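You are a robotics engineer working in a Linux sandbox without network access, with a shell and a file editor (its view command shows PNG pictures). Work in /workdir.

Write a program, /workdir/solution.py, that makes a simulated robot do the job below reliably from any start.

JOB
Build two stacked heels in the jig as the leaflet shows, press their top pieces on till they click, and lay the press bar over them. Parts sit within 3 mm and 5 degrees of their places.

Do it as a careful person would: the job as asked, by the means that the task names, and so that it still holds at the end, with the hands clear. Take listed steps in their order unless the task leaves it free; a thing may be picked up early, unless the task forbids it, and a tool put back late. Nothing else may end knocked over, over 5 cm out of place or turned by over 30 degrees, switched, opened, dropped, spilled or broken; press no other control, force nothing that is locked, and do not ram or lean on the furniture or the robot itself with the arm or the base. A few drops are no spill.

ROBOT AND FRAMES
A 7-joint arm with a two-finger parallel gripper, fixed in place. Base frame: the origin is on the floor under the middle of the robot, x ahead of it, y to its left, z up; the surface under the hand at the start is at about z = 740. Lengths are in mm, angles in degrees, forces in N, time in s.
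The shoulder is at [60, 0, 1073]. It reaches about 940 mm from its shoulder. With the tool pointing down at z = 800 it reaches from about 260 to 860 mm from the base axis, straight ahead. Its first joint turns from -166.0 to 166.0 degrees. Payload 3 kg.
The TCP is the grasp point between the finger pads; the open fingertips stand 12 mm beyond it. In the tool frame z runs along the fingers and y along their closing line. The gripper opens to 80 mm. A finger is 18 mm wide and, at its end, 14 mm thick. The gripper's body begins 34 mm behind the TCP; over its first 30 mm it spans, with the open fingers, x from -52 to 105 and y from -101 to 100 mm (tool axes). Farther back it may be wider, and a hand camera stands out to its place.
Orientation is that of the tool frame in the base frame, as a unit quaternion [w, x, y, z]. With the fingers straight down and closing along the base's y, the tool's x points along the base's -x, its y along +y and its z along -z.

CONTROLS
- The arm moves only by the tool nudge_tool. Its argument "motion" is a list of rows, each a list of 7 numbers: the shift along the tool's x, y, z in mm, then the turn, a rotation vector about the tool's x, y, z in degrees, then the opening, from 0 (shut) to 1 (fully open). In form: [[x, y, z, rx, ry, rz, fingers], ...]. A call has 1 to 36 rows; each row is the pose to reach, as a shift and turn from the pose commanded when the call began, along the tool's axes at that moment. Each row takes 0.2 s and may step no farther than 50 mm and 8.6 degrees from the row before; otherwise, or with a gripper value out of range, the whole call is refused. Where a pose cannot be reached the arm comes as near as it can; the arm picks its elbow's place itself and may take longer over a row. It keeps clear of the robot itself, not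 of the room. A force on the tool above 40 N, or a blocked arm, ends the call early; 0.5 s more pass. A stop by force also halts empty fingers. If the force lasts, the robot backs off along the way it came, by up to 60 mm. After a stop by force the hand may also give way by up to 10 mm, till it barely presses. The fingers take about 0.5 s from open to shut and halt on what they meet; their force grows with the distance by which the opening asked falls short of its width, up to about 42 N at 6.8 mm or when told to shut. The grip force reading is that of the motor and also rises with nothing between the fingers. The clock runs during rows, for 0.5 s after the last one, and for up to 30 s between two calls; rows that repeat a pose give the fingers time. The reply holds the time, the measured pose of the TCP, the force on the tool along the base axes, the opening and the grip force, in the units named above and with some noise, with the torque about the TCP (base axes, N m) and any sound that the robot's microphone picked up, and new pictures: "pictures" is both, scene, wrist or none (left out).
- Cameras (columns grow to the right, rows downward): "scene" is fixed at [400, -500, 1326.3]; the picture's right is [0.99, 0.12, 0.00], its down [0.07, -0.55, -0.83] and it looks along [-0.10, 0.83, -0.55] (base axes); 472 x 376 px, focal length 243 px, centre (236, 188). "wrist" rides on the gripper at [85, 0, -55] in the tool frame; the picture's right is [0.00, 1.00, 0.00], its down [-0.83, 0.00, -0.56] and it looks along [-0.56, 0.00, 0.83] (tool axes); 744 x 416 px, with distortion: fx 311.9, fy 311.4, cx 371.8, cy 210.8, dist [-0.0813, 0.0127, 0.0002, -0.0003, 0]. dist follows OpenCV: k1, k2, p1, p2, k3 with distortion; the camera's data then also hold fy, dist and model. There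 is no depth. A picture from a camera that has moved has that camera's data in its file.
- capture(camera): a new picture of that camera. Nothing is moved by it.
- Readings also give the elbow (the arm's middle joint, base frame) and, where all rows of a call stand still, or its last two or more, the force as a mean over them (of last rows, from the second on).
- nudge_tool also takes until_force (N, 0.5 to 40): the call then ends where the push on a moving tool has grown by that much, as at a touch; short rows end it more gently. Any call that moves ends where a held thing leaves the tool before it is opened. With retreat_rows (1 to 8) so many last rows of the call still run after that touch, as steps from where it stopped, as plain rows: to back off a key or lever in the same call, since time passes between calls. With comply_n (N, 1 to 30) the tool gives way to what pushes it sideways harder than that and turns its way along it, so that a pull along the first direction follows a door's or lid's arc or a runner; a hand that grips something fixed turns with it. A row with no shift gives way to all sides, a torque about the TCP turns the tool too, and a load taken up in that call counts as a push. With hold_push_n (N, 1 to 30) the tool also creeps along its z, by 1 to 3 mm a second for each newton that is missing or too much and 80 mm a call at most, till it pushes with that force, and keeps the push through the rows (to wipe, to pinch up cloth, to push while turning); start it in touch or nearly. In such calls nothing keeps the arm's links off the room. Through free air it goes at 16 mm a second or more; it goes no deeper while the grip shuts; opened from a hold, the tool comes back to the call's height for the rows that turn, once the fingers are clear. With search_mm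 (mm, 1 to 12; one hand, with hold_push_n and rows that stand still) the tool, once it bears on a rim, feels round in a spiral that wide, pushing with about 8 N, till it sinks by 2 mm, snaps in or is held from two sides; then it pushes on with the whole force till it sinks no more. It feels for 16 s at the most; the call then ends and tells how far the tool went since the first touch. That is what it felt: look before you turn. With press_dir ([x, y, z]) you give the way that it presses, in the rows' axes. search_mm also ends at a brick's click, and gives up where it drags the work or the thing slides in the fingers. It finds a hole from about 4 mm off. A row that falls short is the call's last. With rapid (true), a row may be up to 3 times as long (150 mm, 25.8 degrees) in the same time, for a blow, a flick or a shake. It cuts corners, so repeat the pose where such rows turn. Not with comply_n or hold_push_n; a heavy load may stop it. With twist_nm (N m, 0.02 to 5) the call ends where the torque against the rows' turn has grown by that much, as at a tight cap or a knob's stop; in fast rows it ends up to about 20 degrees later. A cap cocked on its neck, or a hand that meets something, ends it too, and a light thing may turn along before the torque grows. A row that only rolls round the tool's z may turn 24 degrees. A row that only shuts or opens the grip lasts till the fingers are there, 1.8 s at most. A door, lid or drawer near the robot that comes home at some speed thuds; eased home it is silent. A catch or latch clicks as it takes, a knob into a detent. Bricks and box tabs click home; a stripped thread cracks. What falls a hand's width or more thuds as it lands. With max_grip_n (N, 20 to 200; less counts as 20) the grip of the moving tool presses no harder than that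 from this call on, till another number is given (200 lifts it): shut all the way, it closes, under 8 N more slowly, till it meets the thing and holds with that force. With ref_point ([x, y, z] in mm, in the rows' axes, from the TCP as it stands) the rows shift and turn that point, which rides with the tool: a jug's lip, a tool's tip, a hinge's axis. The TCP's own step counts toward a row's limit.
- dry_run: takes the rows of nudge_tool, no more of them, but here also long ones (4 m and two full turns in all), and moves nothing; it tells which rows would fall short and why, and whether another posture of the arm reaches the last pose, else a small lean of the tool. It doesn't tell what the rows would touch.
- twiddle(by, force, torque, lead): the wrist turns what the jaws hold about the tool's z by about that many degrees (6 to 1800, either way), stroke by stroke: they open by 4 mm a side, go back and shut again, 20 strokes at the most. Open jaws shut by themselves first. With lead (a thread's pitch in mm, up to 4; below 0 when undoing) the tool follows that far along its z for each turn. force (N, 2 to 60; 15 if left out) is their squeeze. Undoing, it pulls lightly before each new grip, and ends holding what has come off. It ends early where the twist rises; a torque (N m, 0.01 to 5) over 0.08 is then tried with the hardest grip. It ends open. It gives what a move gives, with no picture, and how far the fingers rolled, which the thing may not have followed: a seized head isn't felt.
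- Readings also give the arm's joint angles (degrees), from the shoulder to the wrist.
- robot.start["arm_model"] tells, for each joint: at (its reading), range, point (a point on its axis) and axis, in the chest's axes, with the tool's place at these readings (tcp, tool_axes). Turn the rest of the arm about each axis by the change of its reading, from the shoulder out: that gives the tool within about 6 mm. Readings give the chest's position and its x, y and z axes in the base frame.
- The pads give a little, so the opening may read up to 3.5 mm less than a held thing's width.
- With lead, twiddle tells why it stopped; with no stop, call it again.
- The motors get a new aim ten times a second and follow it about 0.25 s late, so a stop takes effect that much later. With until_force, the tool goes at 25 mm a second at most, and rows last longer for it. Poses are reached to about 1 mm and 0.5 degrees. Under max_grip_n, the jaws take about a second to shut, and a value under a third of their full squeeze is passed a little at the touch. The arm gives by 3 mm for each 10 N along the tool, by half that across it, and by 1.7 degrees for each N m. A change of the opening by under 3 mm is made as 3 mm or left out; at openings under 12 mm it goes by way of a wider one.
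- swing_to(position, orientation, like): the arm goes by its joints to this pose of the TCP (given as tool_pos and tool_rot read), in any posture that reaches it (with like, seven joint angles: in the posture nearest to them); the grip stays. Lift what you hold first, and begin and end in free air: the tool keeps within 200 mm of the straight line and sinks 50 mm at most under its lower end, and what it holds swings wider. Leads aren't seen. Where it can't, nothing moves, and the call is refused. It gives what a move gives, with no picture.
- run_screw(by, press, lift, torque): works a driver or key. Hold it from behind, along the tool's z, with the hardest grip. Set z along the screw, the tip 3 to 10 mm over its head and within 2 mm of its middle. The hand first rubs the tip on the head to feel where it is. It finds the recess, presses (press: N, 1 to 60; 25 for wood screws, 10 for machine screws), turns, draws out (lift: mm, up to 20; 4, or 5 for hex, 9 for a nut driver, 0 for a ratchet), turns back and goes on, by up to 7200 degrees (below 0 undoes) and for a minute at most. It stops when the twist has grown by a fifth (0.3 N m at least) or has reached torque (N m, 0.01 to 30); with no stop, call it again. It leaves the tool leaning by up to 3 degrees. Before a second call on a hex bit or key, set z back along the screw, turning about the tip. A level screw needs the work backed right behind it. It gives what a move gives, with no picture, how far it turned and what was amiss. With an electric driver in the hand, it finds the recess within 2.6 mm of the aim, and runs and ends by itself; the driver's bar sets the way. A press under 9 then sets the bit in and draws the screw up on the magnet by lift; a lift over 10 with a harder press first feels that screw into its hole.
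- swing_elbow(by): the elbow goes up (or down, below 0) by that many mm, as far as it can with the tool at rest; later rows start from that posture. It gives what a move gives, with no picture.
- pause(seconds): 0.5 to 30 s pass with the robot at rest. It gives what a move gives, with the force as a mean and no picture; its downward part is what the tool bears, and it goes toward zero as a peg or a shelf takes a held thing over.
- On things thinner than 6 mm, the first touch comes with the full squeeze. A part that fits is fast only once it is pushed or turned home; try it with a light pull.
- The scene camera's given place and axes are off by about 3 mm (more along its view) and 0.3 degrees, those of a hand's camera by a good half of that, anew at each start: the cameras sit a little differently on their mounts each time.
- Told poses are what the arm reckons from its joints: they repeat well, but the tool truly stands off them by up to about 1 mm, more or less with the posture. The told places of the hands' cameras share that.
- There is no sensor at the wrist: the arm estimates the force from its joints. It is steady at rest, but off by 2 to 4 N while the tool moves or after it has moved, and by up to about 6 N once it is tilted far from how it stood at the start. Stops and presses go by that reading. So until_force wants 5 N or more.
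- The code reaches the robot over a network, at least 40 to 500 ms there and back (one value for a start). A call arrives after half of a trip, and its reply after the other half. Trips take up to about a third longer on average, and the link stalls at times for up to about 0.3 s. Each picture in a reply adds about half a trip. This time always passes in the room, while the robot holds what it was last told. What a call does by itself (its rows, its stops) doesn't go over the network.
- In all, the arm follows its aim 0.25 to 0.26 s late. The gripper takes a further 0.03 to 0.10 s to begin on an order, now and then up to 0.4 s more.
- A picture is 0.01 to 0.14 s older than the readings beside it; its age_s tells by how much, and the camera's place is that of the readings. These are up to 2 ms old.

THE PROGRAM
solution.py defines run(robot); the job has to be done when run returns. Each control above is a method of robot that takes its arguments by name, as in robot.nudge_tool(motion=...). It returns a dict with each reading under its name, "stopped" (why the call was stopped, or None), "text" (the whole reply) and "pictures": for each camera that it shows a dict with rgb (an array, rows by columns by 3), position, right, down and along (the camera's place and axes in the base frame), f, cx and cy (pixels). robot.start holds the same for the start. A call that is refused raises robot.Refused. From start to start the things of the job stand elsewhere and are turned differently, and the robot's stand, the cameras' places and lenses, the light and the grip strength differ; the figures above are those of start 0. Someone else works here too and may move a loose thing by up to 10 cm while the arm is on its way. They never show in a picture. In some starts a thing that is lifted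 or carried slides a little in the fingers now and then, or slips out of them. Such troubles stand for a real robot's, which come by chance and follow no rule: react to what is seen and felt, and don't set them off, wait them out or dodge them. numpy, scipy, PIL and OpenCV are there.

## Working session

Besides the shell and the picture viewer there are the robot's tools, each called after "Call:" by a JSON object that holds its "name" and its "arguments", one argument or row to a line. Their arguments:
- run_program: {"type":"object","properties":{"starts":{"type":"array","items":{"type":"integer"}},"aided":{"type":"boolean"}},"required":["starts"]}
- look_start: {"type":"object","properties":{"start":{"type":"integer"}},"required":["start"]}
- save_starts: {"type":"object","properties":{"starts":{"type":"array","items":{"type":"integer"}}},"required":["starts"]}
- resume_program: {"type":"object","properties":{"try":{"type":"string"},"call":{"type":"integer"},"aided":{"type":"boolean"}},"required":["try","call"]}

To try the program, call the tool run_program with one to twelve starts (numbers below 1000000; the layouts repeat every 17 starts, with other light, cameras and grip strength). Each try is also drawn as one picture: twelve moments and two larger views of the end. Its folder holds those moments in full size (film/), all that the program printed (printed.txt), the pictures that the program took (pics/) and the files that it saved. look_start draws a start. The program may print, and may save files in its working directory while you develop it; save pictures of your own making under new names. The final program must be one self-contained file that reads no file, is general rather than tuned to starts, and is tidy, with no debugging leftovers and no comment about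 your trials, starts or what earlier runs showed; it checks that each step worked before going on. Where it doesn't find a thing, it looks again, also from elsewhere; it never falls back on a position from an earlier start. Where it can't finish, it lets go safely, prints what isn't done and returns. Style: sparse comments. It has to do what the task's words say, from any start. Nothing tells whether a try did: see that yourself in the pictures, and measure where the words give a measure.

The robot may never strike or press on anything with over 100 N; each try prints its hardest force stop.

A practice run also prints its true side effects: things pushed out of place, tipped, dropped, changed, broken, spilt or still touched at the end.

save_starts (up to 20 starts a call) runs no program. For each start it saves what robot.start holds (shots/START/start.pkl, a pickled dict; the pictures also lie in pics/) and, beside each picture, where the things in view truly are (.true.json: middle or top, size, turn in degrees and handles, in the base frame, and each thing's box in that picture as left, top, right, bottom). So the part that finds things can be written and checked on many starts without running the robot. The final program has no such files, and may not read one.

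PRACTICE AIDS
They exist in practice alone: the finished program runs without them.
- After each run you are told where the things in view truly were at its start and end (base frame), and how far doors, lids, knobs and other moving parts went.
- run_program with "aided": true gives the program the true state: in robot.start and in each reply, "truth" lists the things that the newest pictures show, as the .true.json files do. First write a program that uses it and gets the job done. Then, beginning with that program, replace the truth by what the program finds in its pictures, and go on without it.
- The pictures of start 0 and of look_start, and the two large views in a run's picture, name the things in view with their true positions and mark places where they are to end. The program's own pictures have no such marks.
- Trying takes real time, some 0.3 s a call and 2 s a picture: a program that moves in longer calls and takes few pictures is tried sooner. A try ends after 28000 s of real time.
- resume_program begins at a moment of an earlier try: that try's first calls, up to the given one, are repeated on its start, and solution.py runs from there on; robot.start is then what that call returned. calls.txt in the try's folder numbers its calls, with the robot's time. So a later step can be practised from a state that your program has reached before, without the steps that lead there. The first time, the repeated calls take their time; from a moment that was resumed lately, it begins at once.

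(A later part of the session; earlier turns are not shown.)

```bash
cd /workdir && ls && wc -l src/*.py && cat src/a_geom.py src/b_vision.py
```

```text
__pycache__
base0.py
build.sh
dv.py
g.py
m1.png
m2.png
m3.png
mont.py
pics
runs
shots
solution.py
src
start0
vis0.py
  179 src/a_geom.py
  222 src/b_vision.py
  120 src/c_arm.py
  180 src/d_site.py
  235 src/e_job.py
   60 src/z_dev.py
  996 total
"""Build two stacked heels in the jig and lay the press bar over them.

Millimetres, degrees and newtons; poses are 4 x 4 matrices. A part's frame sits on its
underside, midway between its holes or pins, with x through them and y toward the round
end. The jig's frame sits on the bench, midway between the posts.
"""
import itertools
import math

import cv2
import numpy as np
from numpy.linalg import inv, norm
from scipy import ndimage
from scipy.optimize import least_squares, linear_sum_assignment
from scipy.spatial.transform import Rotation

BENCH = 740.0
FLAT, PIN_X, PIN_TOP = 18.0, 9.0, 66.0
BASE_TOP, PLATE_TOP, POCKET_X, POST_X, POST_TOP = 10.0, 16.0, 58.0, 125.0, 111.0
SHOULDER = np.array([60.0, 0.0, 1073.0])
FULL_GAP, FINGERTIP, PALM = 80.0, 12.0, 34.0


class Trouble(Exception):
    """A step did not work."""


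# ---------------------------------------------------------------- geometry

def shift(x=0.0, y=0.0, z=0.0):
    pose = np.eye(4)
    pose[:3, 3] = x, y, z
    return pose


def turn(x=0.0, y=0.0, z=0.0):
    pose = np.eye(4)
    pose[:3, :3] = cv2.Rodrigues(np.radians([x, y, z]))[0]
    return pose


def offset(six):
    return shift(*six[:3]) @ turn(*six[3:])


def between(a, b):
    """Shift and rotation vector from pose a to pose b, in a's axes."""
    step = inv(a) @ b
    return np.r_[step[:3, 3], Rotation.from_matrix(step[:3, :3]).as_rotvec(degrees=True)]


def apply(pose, points):
    return np.asarray(points, float) @ pose[:3, :3].T + pose[:3, 3]


def wrap(angle, middle=0.0):
    return (angle - middle + 180) % 360 - 180 + middle


def heading(vector):
    return math.degrees(math.atan2(vector[1], vector[0]))


def tilt(pose):
    return math.degrees(math.acos(np.clip(pose[2, 2], -1, 1)))


def level(place, yaw):
    return shift(*place) @ turn(z=yaw)


def polar(place):
    away = place[:2] - SHOULDER[:2]
    return norm(away), heading(away)


def around(radius, azimuth, z):
    angle = math.radians(azimuth)
    return np.array([SHOULDER[0] + radius * math.cos(angle), SHOULDER[1] + radius * math.sin(angle), z])


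def hand(place, yaw, lean=0.0):
    """Tool pointing down, its camera looking along yaw and its tips leaning that way."""
    return level(place, yaw) @ turn(y=180 - lean)


def corners(*spans):
    return np.array(list(itertools.product(*spans)), float)


# ---------------------------------------------------------------- models

def straight(a, b, count, trim=3.0):
    """Outline points with outward normals along a counter-clockwise side."""
    a, b = np.array(a, float), np.array(b, float)
    way = (b - a) / norm(b - a)
    return np.c_[np.linspace(a + trim * way, b - trim * way, count), np.tile([way[1], -way[0]], (count, 1))]


def arc(middle, radius, sweep, count):
    angle = np.radians(sweep * (np.arange(count) + 0.5) / count)
    normal = np.c_[np.cos(angle), np.sin(angle)]
    return np.c_[middle + radius * normal, normal]


def dee(width, length, flat=FLAT):
    x, y = width / 2, length - flat - width / 2
    return np.vstack([straight((-x, -flat), (x, -flat), 16), straight((x, -flat), (x, y + 2), 8),
                      arc((0, y), x, 180, 26), straight((-x, y + 2), (-x, -flat), 8)])


def oblong(x, front, back, long_count, short_count):
    return np.vstack([straight((-x, front), (x, front), long_count), straight((x, front), (x, back), short_count),
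                      straight((x, back), (-x, back), long_count), straight((-x, back), (-x, front), short_count)])


def cutouts(outline, x):
    inward = outline * [1, 1, -1, -1]
    return np.vstack([inward - [x, 0, 0, 0], inward + [x, 0, 0, 0]])


def rim(outline, z, darker):
    """Edge rows: point, normal, and whether the picture must get darker along the normal."""
    ones = np.ones(len(outline))
    return np.c_[outline[:, :2], z * ones, outline[:, 2:], 0 * ones, darker * ones]


class Shape:
    """A flat part. Its colour is log red/blue, log green/blue and log green, less the bench's."""

    def __init__(self, name, width, length, thick, colour, outline=None, holes=None):
        self.name, self.width, self.length, self.thick = name, width, length, thick
        self.colour = np.array(colour)
        self.outline = dee(width, length) if outline is None else outline
        self.holes = np.zeros((0, 4)) if holes is None else holes
        front = self.outline[:, 1].min()
        self.middle = np.array([0, front + length / 2, thick])
        ring = np.vstack([self.outline[:, :2], [[-width / 2, front], [width / 2, front]]])
        self.solid = np.vstack([np.c_[ring, np.full(len(ring), z)] for z in (0, thick)])

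    def edges(self, eye, focal):
        sight = eye - np.c_[self.outline[:, :2], np.full(len(self.outline), self.thick)]
        wall = focal * self.thick * np.sum(sight[:, :2] * self.outline[:, 2:], 1) / np.sum(sight ** 2, 1)
        if len(self.holes):
            top, foot = np.full(len(wall), True), (wall > 5) & (self is not PLATE)
        else:
            top, foot = (wall <= 0) | (wall > 5), wall > 0
        darker = (wall > 1.5) | (self is PLATE)
        return np.vstack([rim(self.outline[top], self.thick, darker[top]),
                          rim(self.outline[foot], 0, False), rim(self.holes, self.thick, True)])


def lift(name, width, colour):
    return Shape(name + " lift", width, width + 1.8, 9.0, colour, holes=cutouts(arc((0, 0), 2.9, 360, 10), PIN_X))


SEAT = Shape("heel seat", 57.9, 59.7, 14.0, (0.46, 0.21, -0.33))
LIFTS = [lift("brown", 54.9, (1.04, 0.45, -0.48)), lift("tan", 51.4, (0.84, 0.46, 0.21)),
         lift("red", 47.9, (1.33, 0.23, -0.77)), lift("cream", 44.4, (0.57, 0.30, 0.38)),
         lift("green", 40.9, (0.35, 0.51, -0.25))]
TOP = Shape("top piece", 37.9, 39.0, 10.0, (0.35, 0.13, -0.86))
BAR = Shape("press bar", 280.0, 26.0, 16.0, (1.8, 1.35, 0.18), oblong(140, -13, 13, 50, 8),
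            cutouts(arc((0, 0), 4.7, 360, 12), POST_X))
PLATE = Shape("jig", 210.0, 92.0, PLATE_TOP, (0.38, 0.15, 0.1), oblong(105, -34.1, 57.8, 40, 18),
              cutouts(dee(59.2, 61.4, 19), POCKET_X))
LAYERS = [SEAT, *LIFTS, TOP]
KINDS = [*LAYERS, BAR]
JIG_BASE = corners((-145, 145), (-59, 70), (0, BASE_TOP))
BACKDROP = [(0, 0, 0), (0, 0, -0.5), (0.27, 0.09, -0.3)]


def finger_boxes(gap):
    inner = gap / 2
    return [box for side in (-1, 1) for box in (
        ((-9, 9), (side * inner, side * (inner + 14)), (-9, FINGERTIP)),
        ((-10, 10), (side * (inner + 7), side * (inner + 21)), (-16, -5)),
        ((-11, 11), (side * (inner + 11), side * (inner + 28)), (-PALM, -14)))]


# ---------------------------------------------------------------- vision

class View:
    """A picture from the hand's camera; mount is that camera's offset from its told place."""

    def __init__(self, picture, tool, gap, mount):
        self.tool, self.told = tool, shift(*picture["position"])
        self.told[:3, :3] = Rotation.from_matrix(
            np.transpose([picture["right"], picture["down"], picture["along"]])).as_matrix()
        self.pose = self.told @ mount
        self.focal = picture["f"]
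        self.lens = np.array([[picture["f"], 0, picture["cx"]],
                              [0, picture.get("fy", picture["f"]), picture["cy"]], [0, 0, 1]])
        self.dist = np.array(picture.get("dist", np.zeros(5)), float)
        self.image = cv2.GaussianBlur(np.asarray(picture["rgb"], np.float32), (0, 0), 0.6)
        red, green, blue = cv2.split(np.log(cv2.GaussianBlur(self.image, (0, 0), 1) + 8))
        tint = np.dstack([red - blue, green - blue, green])
        bluish = tint[..., 0] < min(-0.3, np.percentile(tint[..., 0], 10) + 0.15)
        bench = np.median(tint[bluish], 0) if bluish.any() else np.median(tint, (0, 1))
        self.tint = tint - bench
        self.bench = norm(self.tint[..., :2], axis=2) < 0.16
        self.fingers = self.cover([apply(tool, corners(*box)) for box in finger_boxes(gap)], 8)

    def project(self, points):
        local = (points - self.pose[:3, 3]) @ self.pose[:3, :3]
        depth = np.maximum(local[..., 2], 1)
        x, y = np.clip(local[..., 0] / depth, -3, 3), np.clip(local[..., 1] / depth, -3, 3)
        k1, k2, p1, p2, k3 = self.dist
        r = x * x + y * y
        gain = 1 + r * (k1 + r * (k2 + r * k3))
        bent = np.stack([x * gain + 2 * p1 * x * y + p2 * (r + 2 * x * x),
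                         y * gain + 2 * p2 * x * y + p1 * (r + 2 * y * y)], -1)
        return bent * self.lens.diagonal()[:2] + self.lens[:2, 2]

    def ground(self, pixels, z):
        flat = cv2.undistortPoints(np.reshape(pixels, (-1, 1, 2)).astype(float), self.lens, self.dist)[:, 0]
        rays = np.c_[flat, np.ones(len(flat))] @ self.pose[:3, :3].T
        return self.pose[:3, 3] + rays * (z - self.pose[2, 3]) / np.minimum(rays[:, 2:], -0.01)

    def cover(self, solids, margin=2):
        mask = np.zeros(self.image.shape[:2], np.uint8)
        for solid in solids:
            hull = cv2.convexHull(np.round(self.project(solid)).astype(np.int32))
            cv2.fillConvexPoly(mask, hull, 1)
            cv2.polylines(mask, [hull], True, 1, 2 * margin + 1)
        return mask > 0

    def read(self, layer, pixels, outside=0, how=cv2.INTER_NEAREST):
        grid = pixels.astype(np.float32).reshape(len(pixels), -1, 2)
        source = layer.view(np.uint8) if layer.dtype == bool else layer
        values = cv2.remap(source, grid, None, how, borderValue=outside)
        return values.reshape(pixels.shape[:-1] + layer.shape[2:]).astype(layer.dtype)

    def shows(self, pixels, hidden=False):
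        blind = self.fingers | hidden
        blind[:5] = blind[-5:] = blind[:, :5] = blind[:, -5:] = True
        return ~self.read(blind, pixels, 1)

    def edges(self, shape, pose):
        return shape.edges(apply(inv(pose), self.pose[:3, 3]), self.focal)


class Trace:
    """The picture's edges within some pixels of where a shape's edges should be."""

    def __init__(self, view, shape, pose, reach, hidden=False):
        edges = view.edges(shape, pose)
        points, outward = edges[:, :3], edges[:, 3:6]
        pixels = view.project(apply(pose, points))
        along = view.project(apply(pose, points + 0.1 * np.cross([0, 0, 1], outward))) - pixels
        along /= norm(along, axis=1, keepdims=True) + 1e-9
        across = along[:, ::-1] * [-1, 1]
        steps = np.arange(-reach - 2, reach + 2.01, 0.25)
        line = pixels[:, None] + across[:, None] * steps[:, None]
        profile = sum(view.read(view.image, line + side * along[:, None], how=cv2.INTER_CUBIC) for side in (-1.2, 0, 1.2))
        slope = ndimage.gaussian_filter1d(profile, 3, axis=1, order=1) * 4 / 3
        strength = np.where(edges[:, 6:] > 0, np.maximum(-slope.sum(2), 0) / 1.7, norm(slope, axis=2))
        before, here, after = strength[:, 7:-9], strength[:, 8:-8], strength[:, 9:-7]
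        peaks = (here >= before) & (here > after) & (here > 2.5)
        score = peaks * np.sqrt(here) * (1 - 0.6 * (steps[8:-8] / reach) ** 2)
        best = np.arange(len(edges)), score.argmax(1)
        bend = np.minimum(before[best] - 2 * here[best] + after[best], -1e-6)
        found = steps[8:-8][best[1]] + 0.125 * (before[best] - after[best]) / bend
        shown = view.shows(pixels, hidden)
        keep = shown & peaks[best]
        self.view, self.shown, self.total = view, shown.sum(), len(edges)
        self.points, self.across = points[keep], across[keep]
        self.pixels = (pixels + across * found[:, None])[keep]

    def misses(self, pose):
        return np.sum((self.view.project(apply(pose, self.points)) - self.pixels) * self.across, 1)


class Fit:
    """A pose refined on the picture's edges; slack is how far each of its six values may be off."""

    def __init__(self, view, shape, guess, slack=(5, 5, 0.1, 0.05, 0.05, 8), reaches=(4, 2.5, 1.5), hidden=False):
        slack, change, unit = np.array(slack, float), np.zeros(6), np.eye(6)
        for reach in reaches:
            trace = Trace(view, shape, guess @ offset(change * slack), reach, hidden)
            for _ in range(4):
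                miss = trace.misses(guess @ offset(change * slack))
                rate = np.stack([trace.misses(guess @ offset((change + 1e-3 * u) * slack)) - miss for u in unit], 1) * 1e3
                weighted = rate.T / (1 + (miss / (0.3 * reach)) ** 2)
                change -= np.linalg.solve(weighted @ rate + unit, weighted @ miss + change)
        self.shape, self.change = shape, change * slack
        self.pose = guess @ offset(self.change)
        self.middle = apply(self.pose, shape.middle)
        self.range = norm(self.middle - view.pose[:3, 3])
        self.seen = trace.shown / trace.total
        self.support = np.sum(abs(trace.misses(self.pose)) < 0.7) / max(trace.shown, 1)


def match(view, shape, guess, radius, yaws, cell=1.5):
    """The turn about its middle and the shift in its plane that best put a shape on the picture's edges."""
    span = int(radius / cell)
    half = int(0.75 * max(shape.width, shape.length) / cell) + span + 12
    axis = cell * np.arange(-half, half + 1)
    frame = guess @ shift(*shape.middle)
    pixels = view.project(apply(frame, np.dstack([*np.meshgrid(axis, axis), np.zeros((len(axis),) * 2)])))
    plan = np.log(view.read(view.image, pixels, how=cv2.INTER_LINEAR) + 20)
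    shown = ndimage.binary_erosion(view.shows(pixels))
    by_y, by_x = np.gradient(plan, axis=(0, 1))
    slopes = np.array([norm(by_x * math.cos(a) + by_y * math.sin(a), axis=2) for a in np.arange(12) * math.pi / 12])
    maps = np.maximum(slopes - np.roll(slopes, 6, 0), 0) / (slopes + 0.06) * shown
    maps = ndimage.gaussian_filter(maps, (0, 0.7, 0.7))
    windows = np.lib.stride_tricks.sliding_window_view(maps, (2 * span + 1,) * 2, (1, 2))
    eye, results = apply(inv(frame), view.pose[:3, 3]), []
    for yaw in yaws:
        spun = turn(z=yaw) @ shift(*-shape.middle)
        edges = view.edges(shape, frame @ spun)
        points = apply(spun, edges[:, :3])
        flat = eye[:2] + (points[:, :2] - eye[:2]) * eye[2] / (eye[2] - points[:, 2:])
        column, row = np.clip(np.round(flat / cell).astype(int) + half - span, 0, 2 * (half - span)).T
        way = np.round((np.degrees(np.arctan2(edges[:, 4], edges[:, 3])) + yaw) / 15).astype(int) % 12
        score = windows[way, row, column].mean(0)
        y, x = np.unravel_index(score.argmax(), score.shape)
        results.append((score.max(), frame @ shift((x - span) * cell, (y - span) * cell) @ spun))
    return max(results, key=lambda result: result[0])[1]


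def colour_gap(tint, colour):
    return norm((tint - np.float32(colour)) * np.float32([1, 1, 0.4]), axis=-1)


def has_colour(view, shape, pose):
    face = np.c_[shape.outline[:, :2], np.full(len(shape.outline), shape.thick)]
    pixels = view.project(apply(pose, np.vstack([shape.middle + k * (face - shape.middle) for k in (0.4, 0.75)])))
    pixels = pixels[view.shows(pixels)]
    if len(pixels) < 10:
        return False
    tint = np.median(view.read(view.tint, pixels), 0)
    rivals = [kind.colour for kind in KINDS] + BACKDROP[:2]
    return colour_gap(tint, shape.colour) < min(colour_gap(tint, rival) for rival in rivals) + 0.1


def patches(view, mask, z, least, most):
    """Middles of the mask's patches whose area at height z lies within the limits."""
    solid = cv2.morphologyEx(mask.astype(np.uint8), cv2.MORPH_OPEN, np.ones((5, 5), np.uint8))
    for contour in cv2.findContours(solid, cv2.RETR_EXTERNAL, cv2.CHAIN_APPROX_SIMPLE)[0]:
        moments = cv2.moments(view.ground(contour, z)[:, :2].astype(np.float32))
        if least < moments["m00"] < most:
            middle = np.array([moments["m10"], moments["m01"]]) / moments["m00"]
            if 200 < polar(middle)[0] < 1050:
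                yield middle


def find_parts(view, bench, skip):
    """The parts that lie flat on the bench, outside the mask."""
    label = np.argmin([colour_gap(view.tint, colour) for colour in [kind.colour for kind in KINDS] + BACKDROP], 0)
    fits = []
    for index, shape in enumerate(KINDS):
        area = shape.width * shape.length
        for middle in patches(view, (label == index) & ~skip & ~view.fingers, bench + shape.thick, 0.3 * area, 2.2 * area):
            guess = shift(*middle - shape.middle[:2], bench)
            if norm(guess[:3, 3] - view.pose[:3, 3]) > 1.9 * (view.pose[2, 3] - bench):
                continue
            radius, yaws = (70, np.arange(0, 180, 1.5)) if shape is BAR else (18, np.arange(0, 360, 6))
            fit = Fit(view, shape, match(view, shape, guess, radius, yaws))
            ring = view.project(apply(fit.pose, rim(shape.outline, 0, 0)[:, :3] + 9 * rim(shape.outline, 0, 0)[:, 3:6]))
            alone = view.read(view.bench, ring).mean() > 0.3
            if fit.support > 0.6 and fit.seen > 0.75 and alone and has_colour(view, shape, fit.pose):
                fits.append(fit)
    fits.sort(key=lambda fit: -fit.support)
    return [fit for i, fit in enumerate(fits) if all(norm(fit.middle - other.middle) > 20 for other in fits[:i])]


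def find_jig(view):
    grey = (norm(view.tint[..., :2] - PLATE.colour[:2], axis=2) < 0.2) & ~view.bench & ~view.fingers
    for middle in patches(view, grey, BENCH + BASE_TOP, 22000, 60000):
        guess = match(view, PLATE, shift(*middle - PLATE.middle[:2], BENCH), 50, np.arange(0, 360, 2), 2.5)
        fit = Fit(view, PLATE, guess, (8, 8, 8, 0.1, 0.1, 5), (6, 4, 2.5, 1.5))
        if fit.support > 0.6 and fit.seen > 0.75:
            return fit
    return None


def calibrate(views, jig):
    """The camera's offset on its mount and the jig's pose, from views of the jig from several sides."""
    slack = np.array([2, 2, 2, 0.15, 0.15, 0.15, 20, 20, 20, 0.05, 0.05, 5])
    values = np.zeros(12)

    def aim(trial):
        for view in views:
            view.pose = view.told @ offset(trial[:6])
        return jig @ offset(trial[6:])

    def misses(trial):
        pose = aim(trial)
        return np.concatenate([trace.misses(pose) for trace in traces])

    aim(values)
    fits = [Fit(view, PLATE, match(view, PLATE, jig, 14, (-1, 0, 1)), (5, 5, 5, 0.3, 0.3, 2), (6, 4, 2)) for view in views]
    traces = [Trace(view, PLATE, fit.pose, 1.5) for view, fit in zip(views, fits) if fit.support > 0.55 and fit.seen > 0.5]
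    if len(traces) < 3:
        raise Trouble("the jig was not seen well enough")
    for scale in (5, 1, 0.5, 0.5):
        weight = 1 / np.sqrt(1 + (misses(values) / scale) ** 2)
        values = least_squares(lambda trial: np.r_[0.5 * weight * misses(trial), trial / slack], values).x
    return offset(values[:6]), aim(values)
```

```bash
cd /workdir && cat src/c_arm.py src/d_site.py
```

```text
# ---------------------------------------------------------------- arm

class Arm:
    def __init__(self, robot):
        self.robot, self.mount, self.opening, self.clicks = robot, np.eye(4), FULL_GAP, 0
        self.note(robot.start)
        model, chest = robot.start["arm_model"], np.array(robot.start["chest position"])
        self.zero, self.limits = np.array(model["at"]), np.array(model["range"])
        self.pivots, self.axes = np.array(model["point"]) + chest, np.array(model["axis"])
        self.home = self.pose

    def note(self, reply):
        w, x, y, z = reply["tool_rot"]
        self.reply, self.pose = reply, shift(*reply["tool_pos"])
        self.pose[:3, :3] = Rotation.from_quat([x, y, z, w]).as_matrix()
        self.gap = reply["finger_gap"]
        self.force = np.array(reply.get("mean force", reply["contact_force"]), float)
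        self.clicks += "click" in reply["text"].lower()

    def move(self, *goals, step=40.0, settle=0, opening=None, **options):
        """Goes through the poses in rows of that step; tells whether it got to the end."""
        if opening is not None:
            self.opening = min(opening, FULL_GAP)
        poses, last = [], self.pose
        for goal in goals:
            way = between(last, goal)
            count = max(1, math.ceil(max(norm(way[:3]) / step, norm(way[3:]) / 7.5)))
            poses += [last @ offset(way * (i + 1) / count) for i in range(count)]
            last = goal
        poses += [last] * settle
        now, later = poses[:36], poses[36:]
        rows = [[float(value) for value in (*between(self.pose, pose), self.opening / FULL_GAP)] for pose in now]
        self.note(self.robot.nudge_tool(motion=rows, **options))
        if self.reply["stopped"] or "out of reach" in self.reply["text"]:
            return False
        return self.move(*later, step=step, **options) if later else True

    def jaws(self, opening):
        self.move(settle=4, opening=opening)

    def look(self):
        self.move(settle=1, pictures="wrist")
        return View(self.reply["pictures"]["wrist"], self.pose, self.gap, self.mount)

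    def raise_elbow(self):
        aside = turn(z=-polar(self.pose[:3, 3])[1])[1, :3] @ (np.array(self.reply["elbow"]) - SHOULDER)
        if abs(aside) > 35:
            try:
                self.note(self.robot.swing_elbow(by=100))
            except self.robot.Refused:
                pass

    def chain(self, joints):
        carried, pivots, axes = np.eye(4), [], []
        for pivot, axis, angle in zip(self.pivots, self.axes, joints - self.zero):
            pivots.append(apply(carried, pivot))
            axes.append(carried[:3, :3] @ axis)
            carried = carried @ shift(*pivot) @ turn(*axis * angle) @ shift(*-pivot)
        return carried @ self.home, np.array(pivots), np.array(axes)

    def forearm(self, goal, spare=6.0):
        """Points under the wrist and forearm at that tool pose, or None if it is out of reach."""
        to_flange = goal[:3, 3] - 207 * goal[:3, 2] - SHOULDER
        along = to_flange @ goal[:3, 2]
        if math.hypot(along, norm(to_flange - along * goal[:3, 2]) - 88) > 715.5:
            return None
        joints = np.array([polar(goal[:3, 3])[1], 40, 0, 95, 0, 45, -twist(goal)], float)
        for _ in range(40):
            tool, pivots, axes = self.chain(joints)
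            miss = between(tool, goal)
            if norm(miss) < 0.3:
                break
            miss = np.r_[tool[:3, :3] @ miss[:3], 200 * tool[:3, :3] @ np.radians(miss[3:])]
            rate = np.c_[np.cross(axes, tool[:3, 3] - pivots), 200 * axes]
            change = np.degrees(rate @ np.linalg.solve(rate.T @ rate + 50 * np.eye(6), miss))
            joints += change * min(1, 15 / abs(change).max())
        else:
            return None
        if np.any(joints < self.limits[:, 0] + spare) or np.any(joints > self.limits[:, 1] - spare):
            return None
        sheet = corners(np.arange(-260, 61, 8), np.arange(-62, 131, 8))
        return pivots[5] + sheet @ axes[4:6] - [0, 0, 58]


def twist(tool):
    """The hand's yaw from the outward direction, unwrapped to the wrist's range."""
    return wrap(heading(tool[:3, 1]) - 90 - polar(tool[:3, 3])[1], 45)


def sweep(start, goal):
    """Tool poses from start to goal, going round the robot and the way the wrist can turn."""
    ends = []
    for tool in (start, goal):
        radius, azimuth = polar(tool[:3, 3])
        upright = hand(tool[:3, 3], azimuth + twist(tool))
        ends.append(np.r_[radius, azimuth, tool[2, 3], twist(tool), between(upright, tool)[3:]])
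    way = ends[1] - ends[0]
    length = math.hypot(way[0], math.radians(way[1]) * max(ends[0][0], ends[1][0]), way[2])
    count = 1 + int(max(length / 32, (abs(way[1] + way[3]) + norm(way[4:])) / 7.2))
    return [hand(around(*at[:3]), at[1] + at[3]) @ turn(*at[4:]) for at in np.linspace(*ends, count + 1)]


def box_points(box, spacing, margin):
    spans = [np.linspace(min(span) - margin, max(span) + margin, int((np.ptp(span) + 2 * margin) / spacing) + 2) for span in box]
    points = np.stack(np.meshgrid(*spans), -1).reshape(-1, 3)
    return points[np.any((points == points.min(0)) | (points == points.max(0)), 1)]


BODY = np.vstack([box_points(box, 7, 3) for box in (
    ((-21, 21), (-101, 101), (-60, -PALM)), ((-27, 27), (-102, 102), (-110, -60)),
    ((-52, -20), (-18, 18), (-84, -38)), ((75, 113), (-15, 15), (-86, -48)), ((25, 80), (-7, 7), (-100, -68)),
    ((-45, 45), (-100, 100), (-150, -106)), ((-48, 48), (-48, 48), (-215, -150)))])


def finger_points(gap, margin):
    points = np.vstack([box_points(box, 3.5, margin) for box in finger_boxes(gap)])
    return np.c_[np.clip(points[:, 0], -11, 11) * np.where(points[:, 2] > 5, 9 / (9 + margin), 1),
                 points[:, 1], np.minimum(points[:, 2], FINGERTIP)]


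# ---------------------------------------------------------------- the bench and what stands on it

class Part:
    def __init__(self, fit):
        self.shape, self.pose, self.range = fit.shape, fit.pose, fit.range
        self.placed = False

    @property
    def middle(self):
        return apply(self.pose, self.shape.middle)

    def pins(self):
        if self.shape is not SEAT:
            return []
        return [apply(self.pose, corners((x - 3, x + 3), (-3, 3), (0, PIN_TOP))) for x in (-PIN_X, PIN_X)]

    def solids(self):
        return [apply(self.pose, self.shape.solid), *self.pins()]


class Site:
    """What is known of the bench, with its obstacles as a map of heights."""
    CELL, SIZE = 2.0, 1200

    def __init__(self, jig):
        self.jig, self.bench, self.parts = jig, jig[2, 3], []
        self.free = np.zeros((self.SIZE,) * 2, bool)
        self.fixed = np.full((self.SIZE,) * 2, self.bench, np.float32)
        self.posts = [apply(jig, corners((x - 5, x + 5), (-5, 5), (0, POST_TOP))) for x in (-POST_X, POST_X)]
        bolts = [corners((x - 7, x + 7), (y - 7, y + 7), (PLATE_TOP,)) for x in (-133, 133) for y in (-47, 58)]
        for solid in (JIG_BASE, PLATE.solid, corners((-105, 105), (-34, 58), (PLATE_TOP,)), *bolts):
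            self.stamp(self.fixed, apply(jig, solid))
        for post in self.posts:
            self.stamp(self.fixed, post)

    def cells(self, points):
        return np.clip(np.round(points[..., :2] / self.CELL).astype(np.int32) + self.SIZE // 2, 0, self.SIZE - 1)

    def at(self, layer, points):
        cells = self.cells(points)
        return layer[cells[..., 1], cells[..., 0]]

    def stamp(self, heights, solid):
        hull = cv2.convexHull(self.cells(solid))
        x, y, width, height = cv2.boundingRect(hull)
        inside = cv2.fillConvexPoly(np.zeros((height, width), np.uint8), hull - [x, y], 1)
        window = heights[y:y + height, x:x + width]
        np.maximum(window, inside * solid[:, 2].max(), out=window)

    def heights(self, without=None):
        heights = self.fixed.copy()
        for part in self.parts:
            if part is not without:
                for solid in part.solids():
                    self.stamp(heights, solid)
        return heights

    def clearance(self, heights, points):
        return np.min(points[:, 2] - self.at(heights, points))

    def map_clutter(self, views):
        """Whatever hides the bench in all views and is no known thing counts as a tall obstacle."""
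        axis = (np.arange(0, self.SIZE, 2) + 0.5 - self.SIZE // 2) * self.CELL
        plane = np.dstack([*np.meshgrid(axis, axis), np.full((len(axis),) * 2, self.bench)])
        bare, seen = np.zeros((2, len(axis), len(axis)), bool)
        for view in views:
            pixels = view.project(plane)
            shown = view.shows(pixels) & (norm(plane - view.pose[:3, 3], axis=2) < 750)
            seen |= shown
            bare |= shown & view.read(view.bench, pixels)
        bare = ndimage.binary_opening(bare, iterations=2)
        labels = ndimage.label(bare)[0]
        sizes = np.bincount(labels.ravel())[1:]
        hull = cv2.convexHull(np.argwhere(labels == 1 + sizes.argmax())[:, ::-1])
        top = cv2.fillConvexPoly(np.zeros(bare.shape, np.uint8), hull, 1) > 0
        in_jig = apply(inv(self.jig), plane)
        known = ndimage.binary_dilation(self.at(self.heights(), plane) > self.bench + 1, iterations=3)
        clutter = ndimage.binary_opening(top & seen & ~bare & ~known, np.ones((7, 7)))
        heights = np.where(clutter, 130.0, 0.0)
        stand = self.find_leaflet(bare, clutter)
        if stand is None:
            heights[clutter & (in_jig[..., 1] > 130)] = 270
        else:
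            x, y, _ = np.moveaxis(apply(inv(stand), plane), 2, 0)
            under = (abs(x) < 220) & (y > -12) & (y < 210)
            heights[under] = np.clip(16 + 1.65 * y[under], 0, 270)
        grow = np.ones((2, 2), np.float32)
        self.fixed = np.maximum(self.fixed, self.bench + np.kron(heights, grow)).astype(np.float32)
        self.free = np.kron(ndimage.binary_erosion(top & seen, iterations=8), grow) > 0

    def find_leaflet(self, bare, clutter):
        """The pose of the leaflet's foot: a straight edge behind the jig, with bare bench before and beside it."""
        grid = np.dstack([*np.meshgrid(np.arange(-560, 560, 4), np.arange(100, 500, 4)), np.zeros((100, 280))])
        pattern = np.zeros((16, 115), np.float32)
        pattern[:4], pattern[4:, :5], pattern[4:, -5:], pattern[4:, 5:-5] = 1, 1, 1, -0.5
        results = []
        for yaw in range(-20, 21):
            frame = self.jig @ turn(z=yaw)
            column, row = np.moveaxis(self.cells(apply(frame, grid)) // 2, 2, 0)
            score = cv2.matchTemplate(np.float32(bare[row, column]) - clutter[row, column], pattern, cv2.TM_CCORR)
            y, x = np.unravel_index(score.argmax(), score.shape)
            results.append((score.max() / abs(pattern).sum(), frame @ shift(*grid[y + 4, x + 57] - [0, 2, 0])))
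        score, pose = max(results, key=lambda result: result[0])
        return pose if score > 0.7 else None

    def observe(self, view):
        """Updates the loose parts from a view; returns those that it shows."""
        skip = view.cover([apply(self.jig, JIG_BASE)] + [solid for part in self.parts if part.placed for solid in part.solids()])
        fits, found = find_parts(view, self.bench, skip), []
        for shape in KINDS:
            new = [fit for fit in fits if fit.shape is shape]
            old = [part for part in self.parts if part.shape is shape and not part.placed]
            gaps = np.array([[norm(fit.middle - part.middle) for part in old] for fit in new]).reshape(len(new), len(old))
            pairs = {i: j for i, j in zip(*linear_sum_assignment(np.sqrt(gaps)))}
            for i, fit in enumerate(new):
                gap = gaps[i, pairs[i]] if i in pairs else math.inf
                if gap > 25 and self.missing(shape):
                    self.parts.append(Part(fit))
                    found.append(self.parts[-1])
                elif gap < 160:
                    part = old[pairs[i]]
                    if gap > 4 or fit.range < max(1.2 * part.range, 260):
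                        part.pose, part.range = fit.pose, fit.range
                    found.append(part)
        return found

    def missing(self, shape):
        return (1 if shape is BAR else 2) - sum(part.shape is shape for part in self.parts)


# ---------------------------------------------------------------- grips

class Grip:
    """A way to hold a part: the tool's pose in the part's frame."""

    def __init__(self, place, yaw, width, cost, lean=0.0, roll=0.0, play=12.0, final=False):
        self.held = hand(place, yaw, lean)
        self.tool = self.held @ turn(x=roll)
        self.width, self.opening, self.final = width, min(width + play, FULL_GAP), final
        self.cost = cost + abs(lean) + 2 * abs(roll) + (12 - play)


def tip_height(lean, above=2.0):
    return above + FINGERTIP * math.cos(math.radians(lean)) + 9 * abs(math.sin(math.radians(lean)))


def fitting_grips(shape, side):
    """Grips with which the hand clears the posts in the jig: jaws across it, the camera toward its middle."""
    yaw = 0 if side > 0 else 180
    if shape is SEAT:
        return [Grip((-side * PIN_X, 0, PIN_TOP - PALM + 6), yaw, 5, 0, final=True)]
    if shape is BAR:
        return [Grip((x, 0, tip_height(0, above) + abs(roll) / 2), yaw, shape.length, abs(x) / 3 + 2 * above - yaw / 100,
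                     roll=roll, play=play, final=True)
                for x in (0, -10, 10, -20, 20) for above in (3, 11.5) for yaw in (0, 180)
                for roll in (0, -3, 3) for play in (12, 5)]
    return [Grip((0, shape.middle[1], tip_height(0)), yaw, shape.length, 0, play=play, final=True) for play in (12, 6)]


def fetching_grips(shape):
    """All other grips, to bring a part out of a tight or far place."""
    leans = [0] + [way * lean for lean in (8, 16, 23, 29, 35, 40, 44) for way in (1, -1)]
    if shape is SEAT:
        lines = [((x, 0), yaw, 5, abs(yaw) / 10) for x in (-PIN_X, PIN_X) for yaw in (0, -15, 15, -30, 30)]
        lines.append(((0, 0), 90, 2 * PIN_X + 5, 12))
    elif shape is BAR:
        lines = [((x, 0), 0, shape.length, abs(x) / 2) for x in range(-120, 121, 20)]
    else:
        radius = shape.width / 2
        centre = np.array([0, shape.length - FLAT - radius])
        lines = [((x, shape.middle[1]), 0, shape.length, 2 * abs(x)) for x in (0, -3, 3)]
        lines += [((0, centre[1] - y), 90, shape.width, abs(y - 6)) for y in (0, 6, 14)]
        for x in (-radius, radius):
            to_corner = np.array([x, -FLAT]) - centre
            far = norm(to_corner) - 0.8
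            lines.append((centre + to_corner / norm(to_corner) * (far - radius) / 2, heading(to_corner) - 90, far + radius, 22))
    return [Grip((*place, PIN_TOP - PALM + 7 if shape is SEAT else tip_height(lean, 1.5)), yaw + flip, width, 100 + cost, lean, play=play)
            for place, yaw, width, cost in lines for flip in (0, 180) for lean in leans for play in (12, 6)]
```

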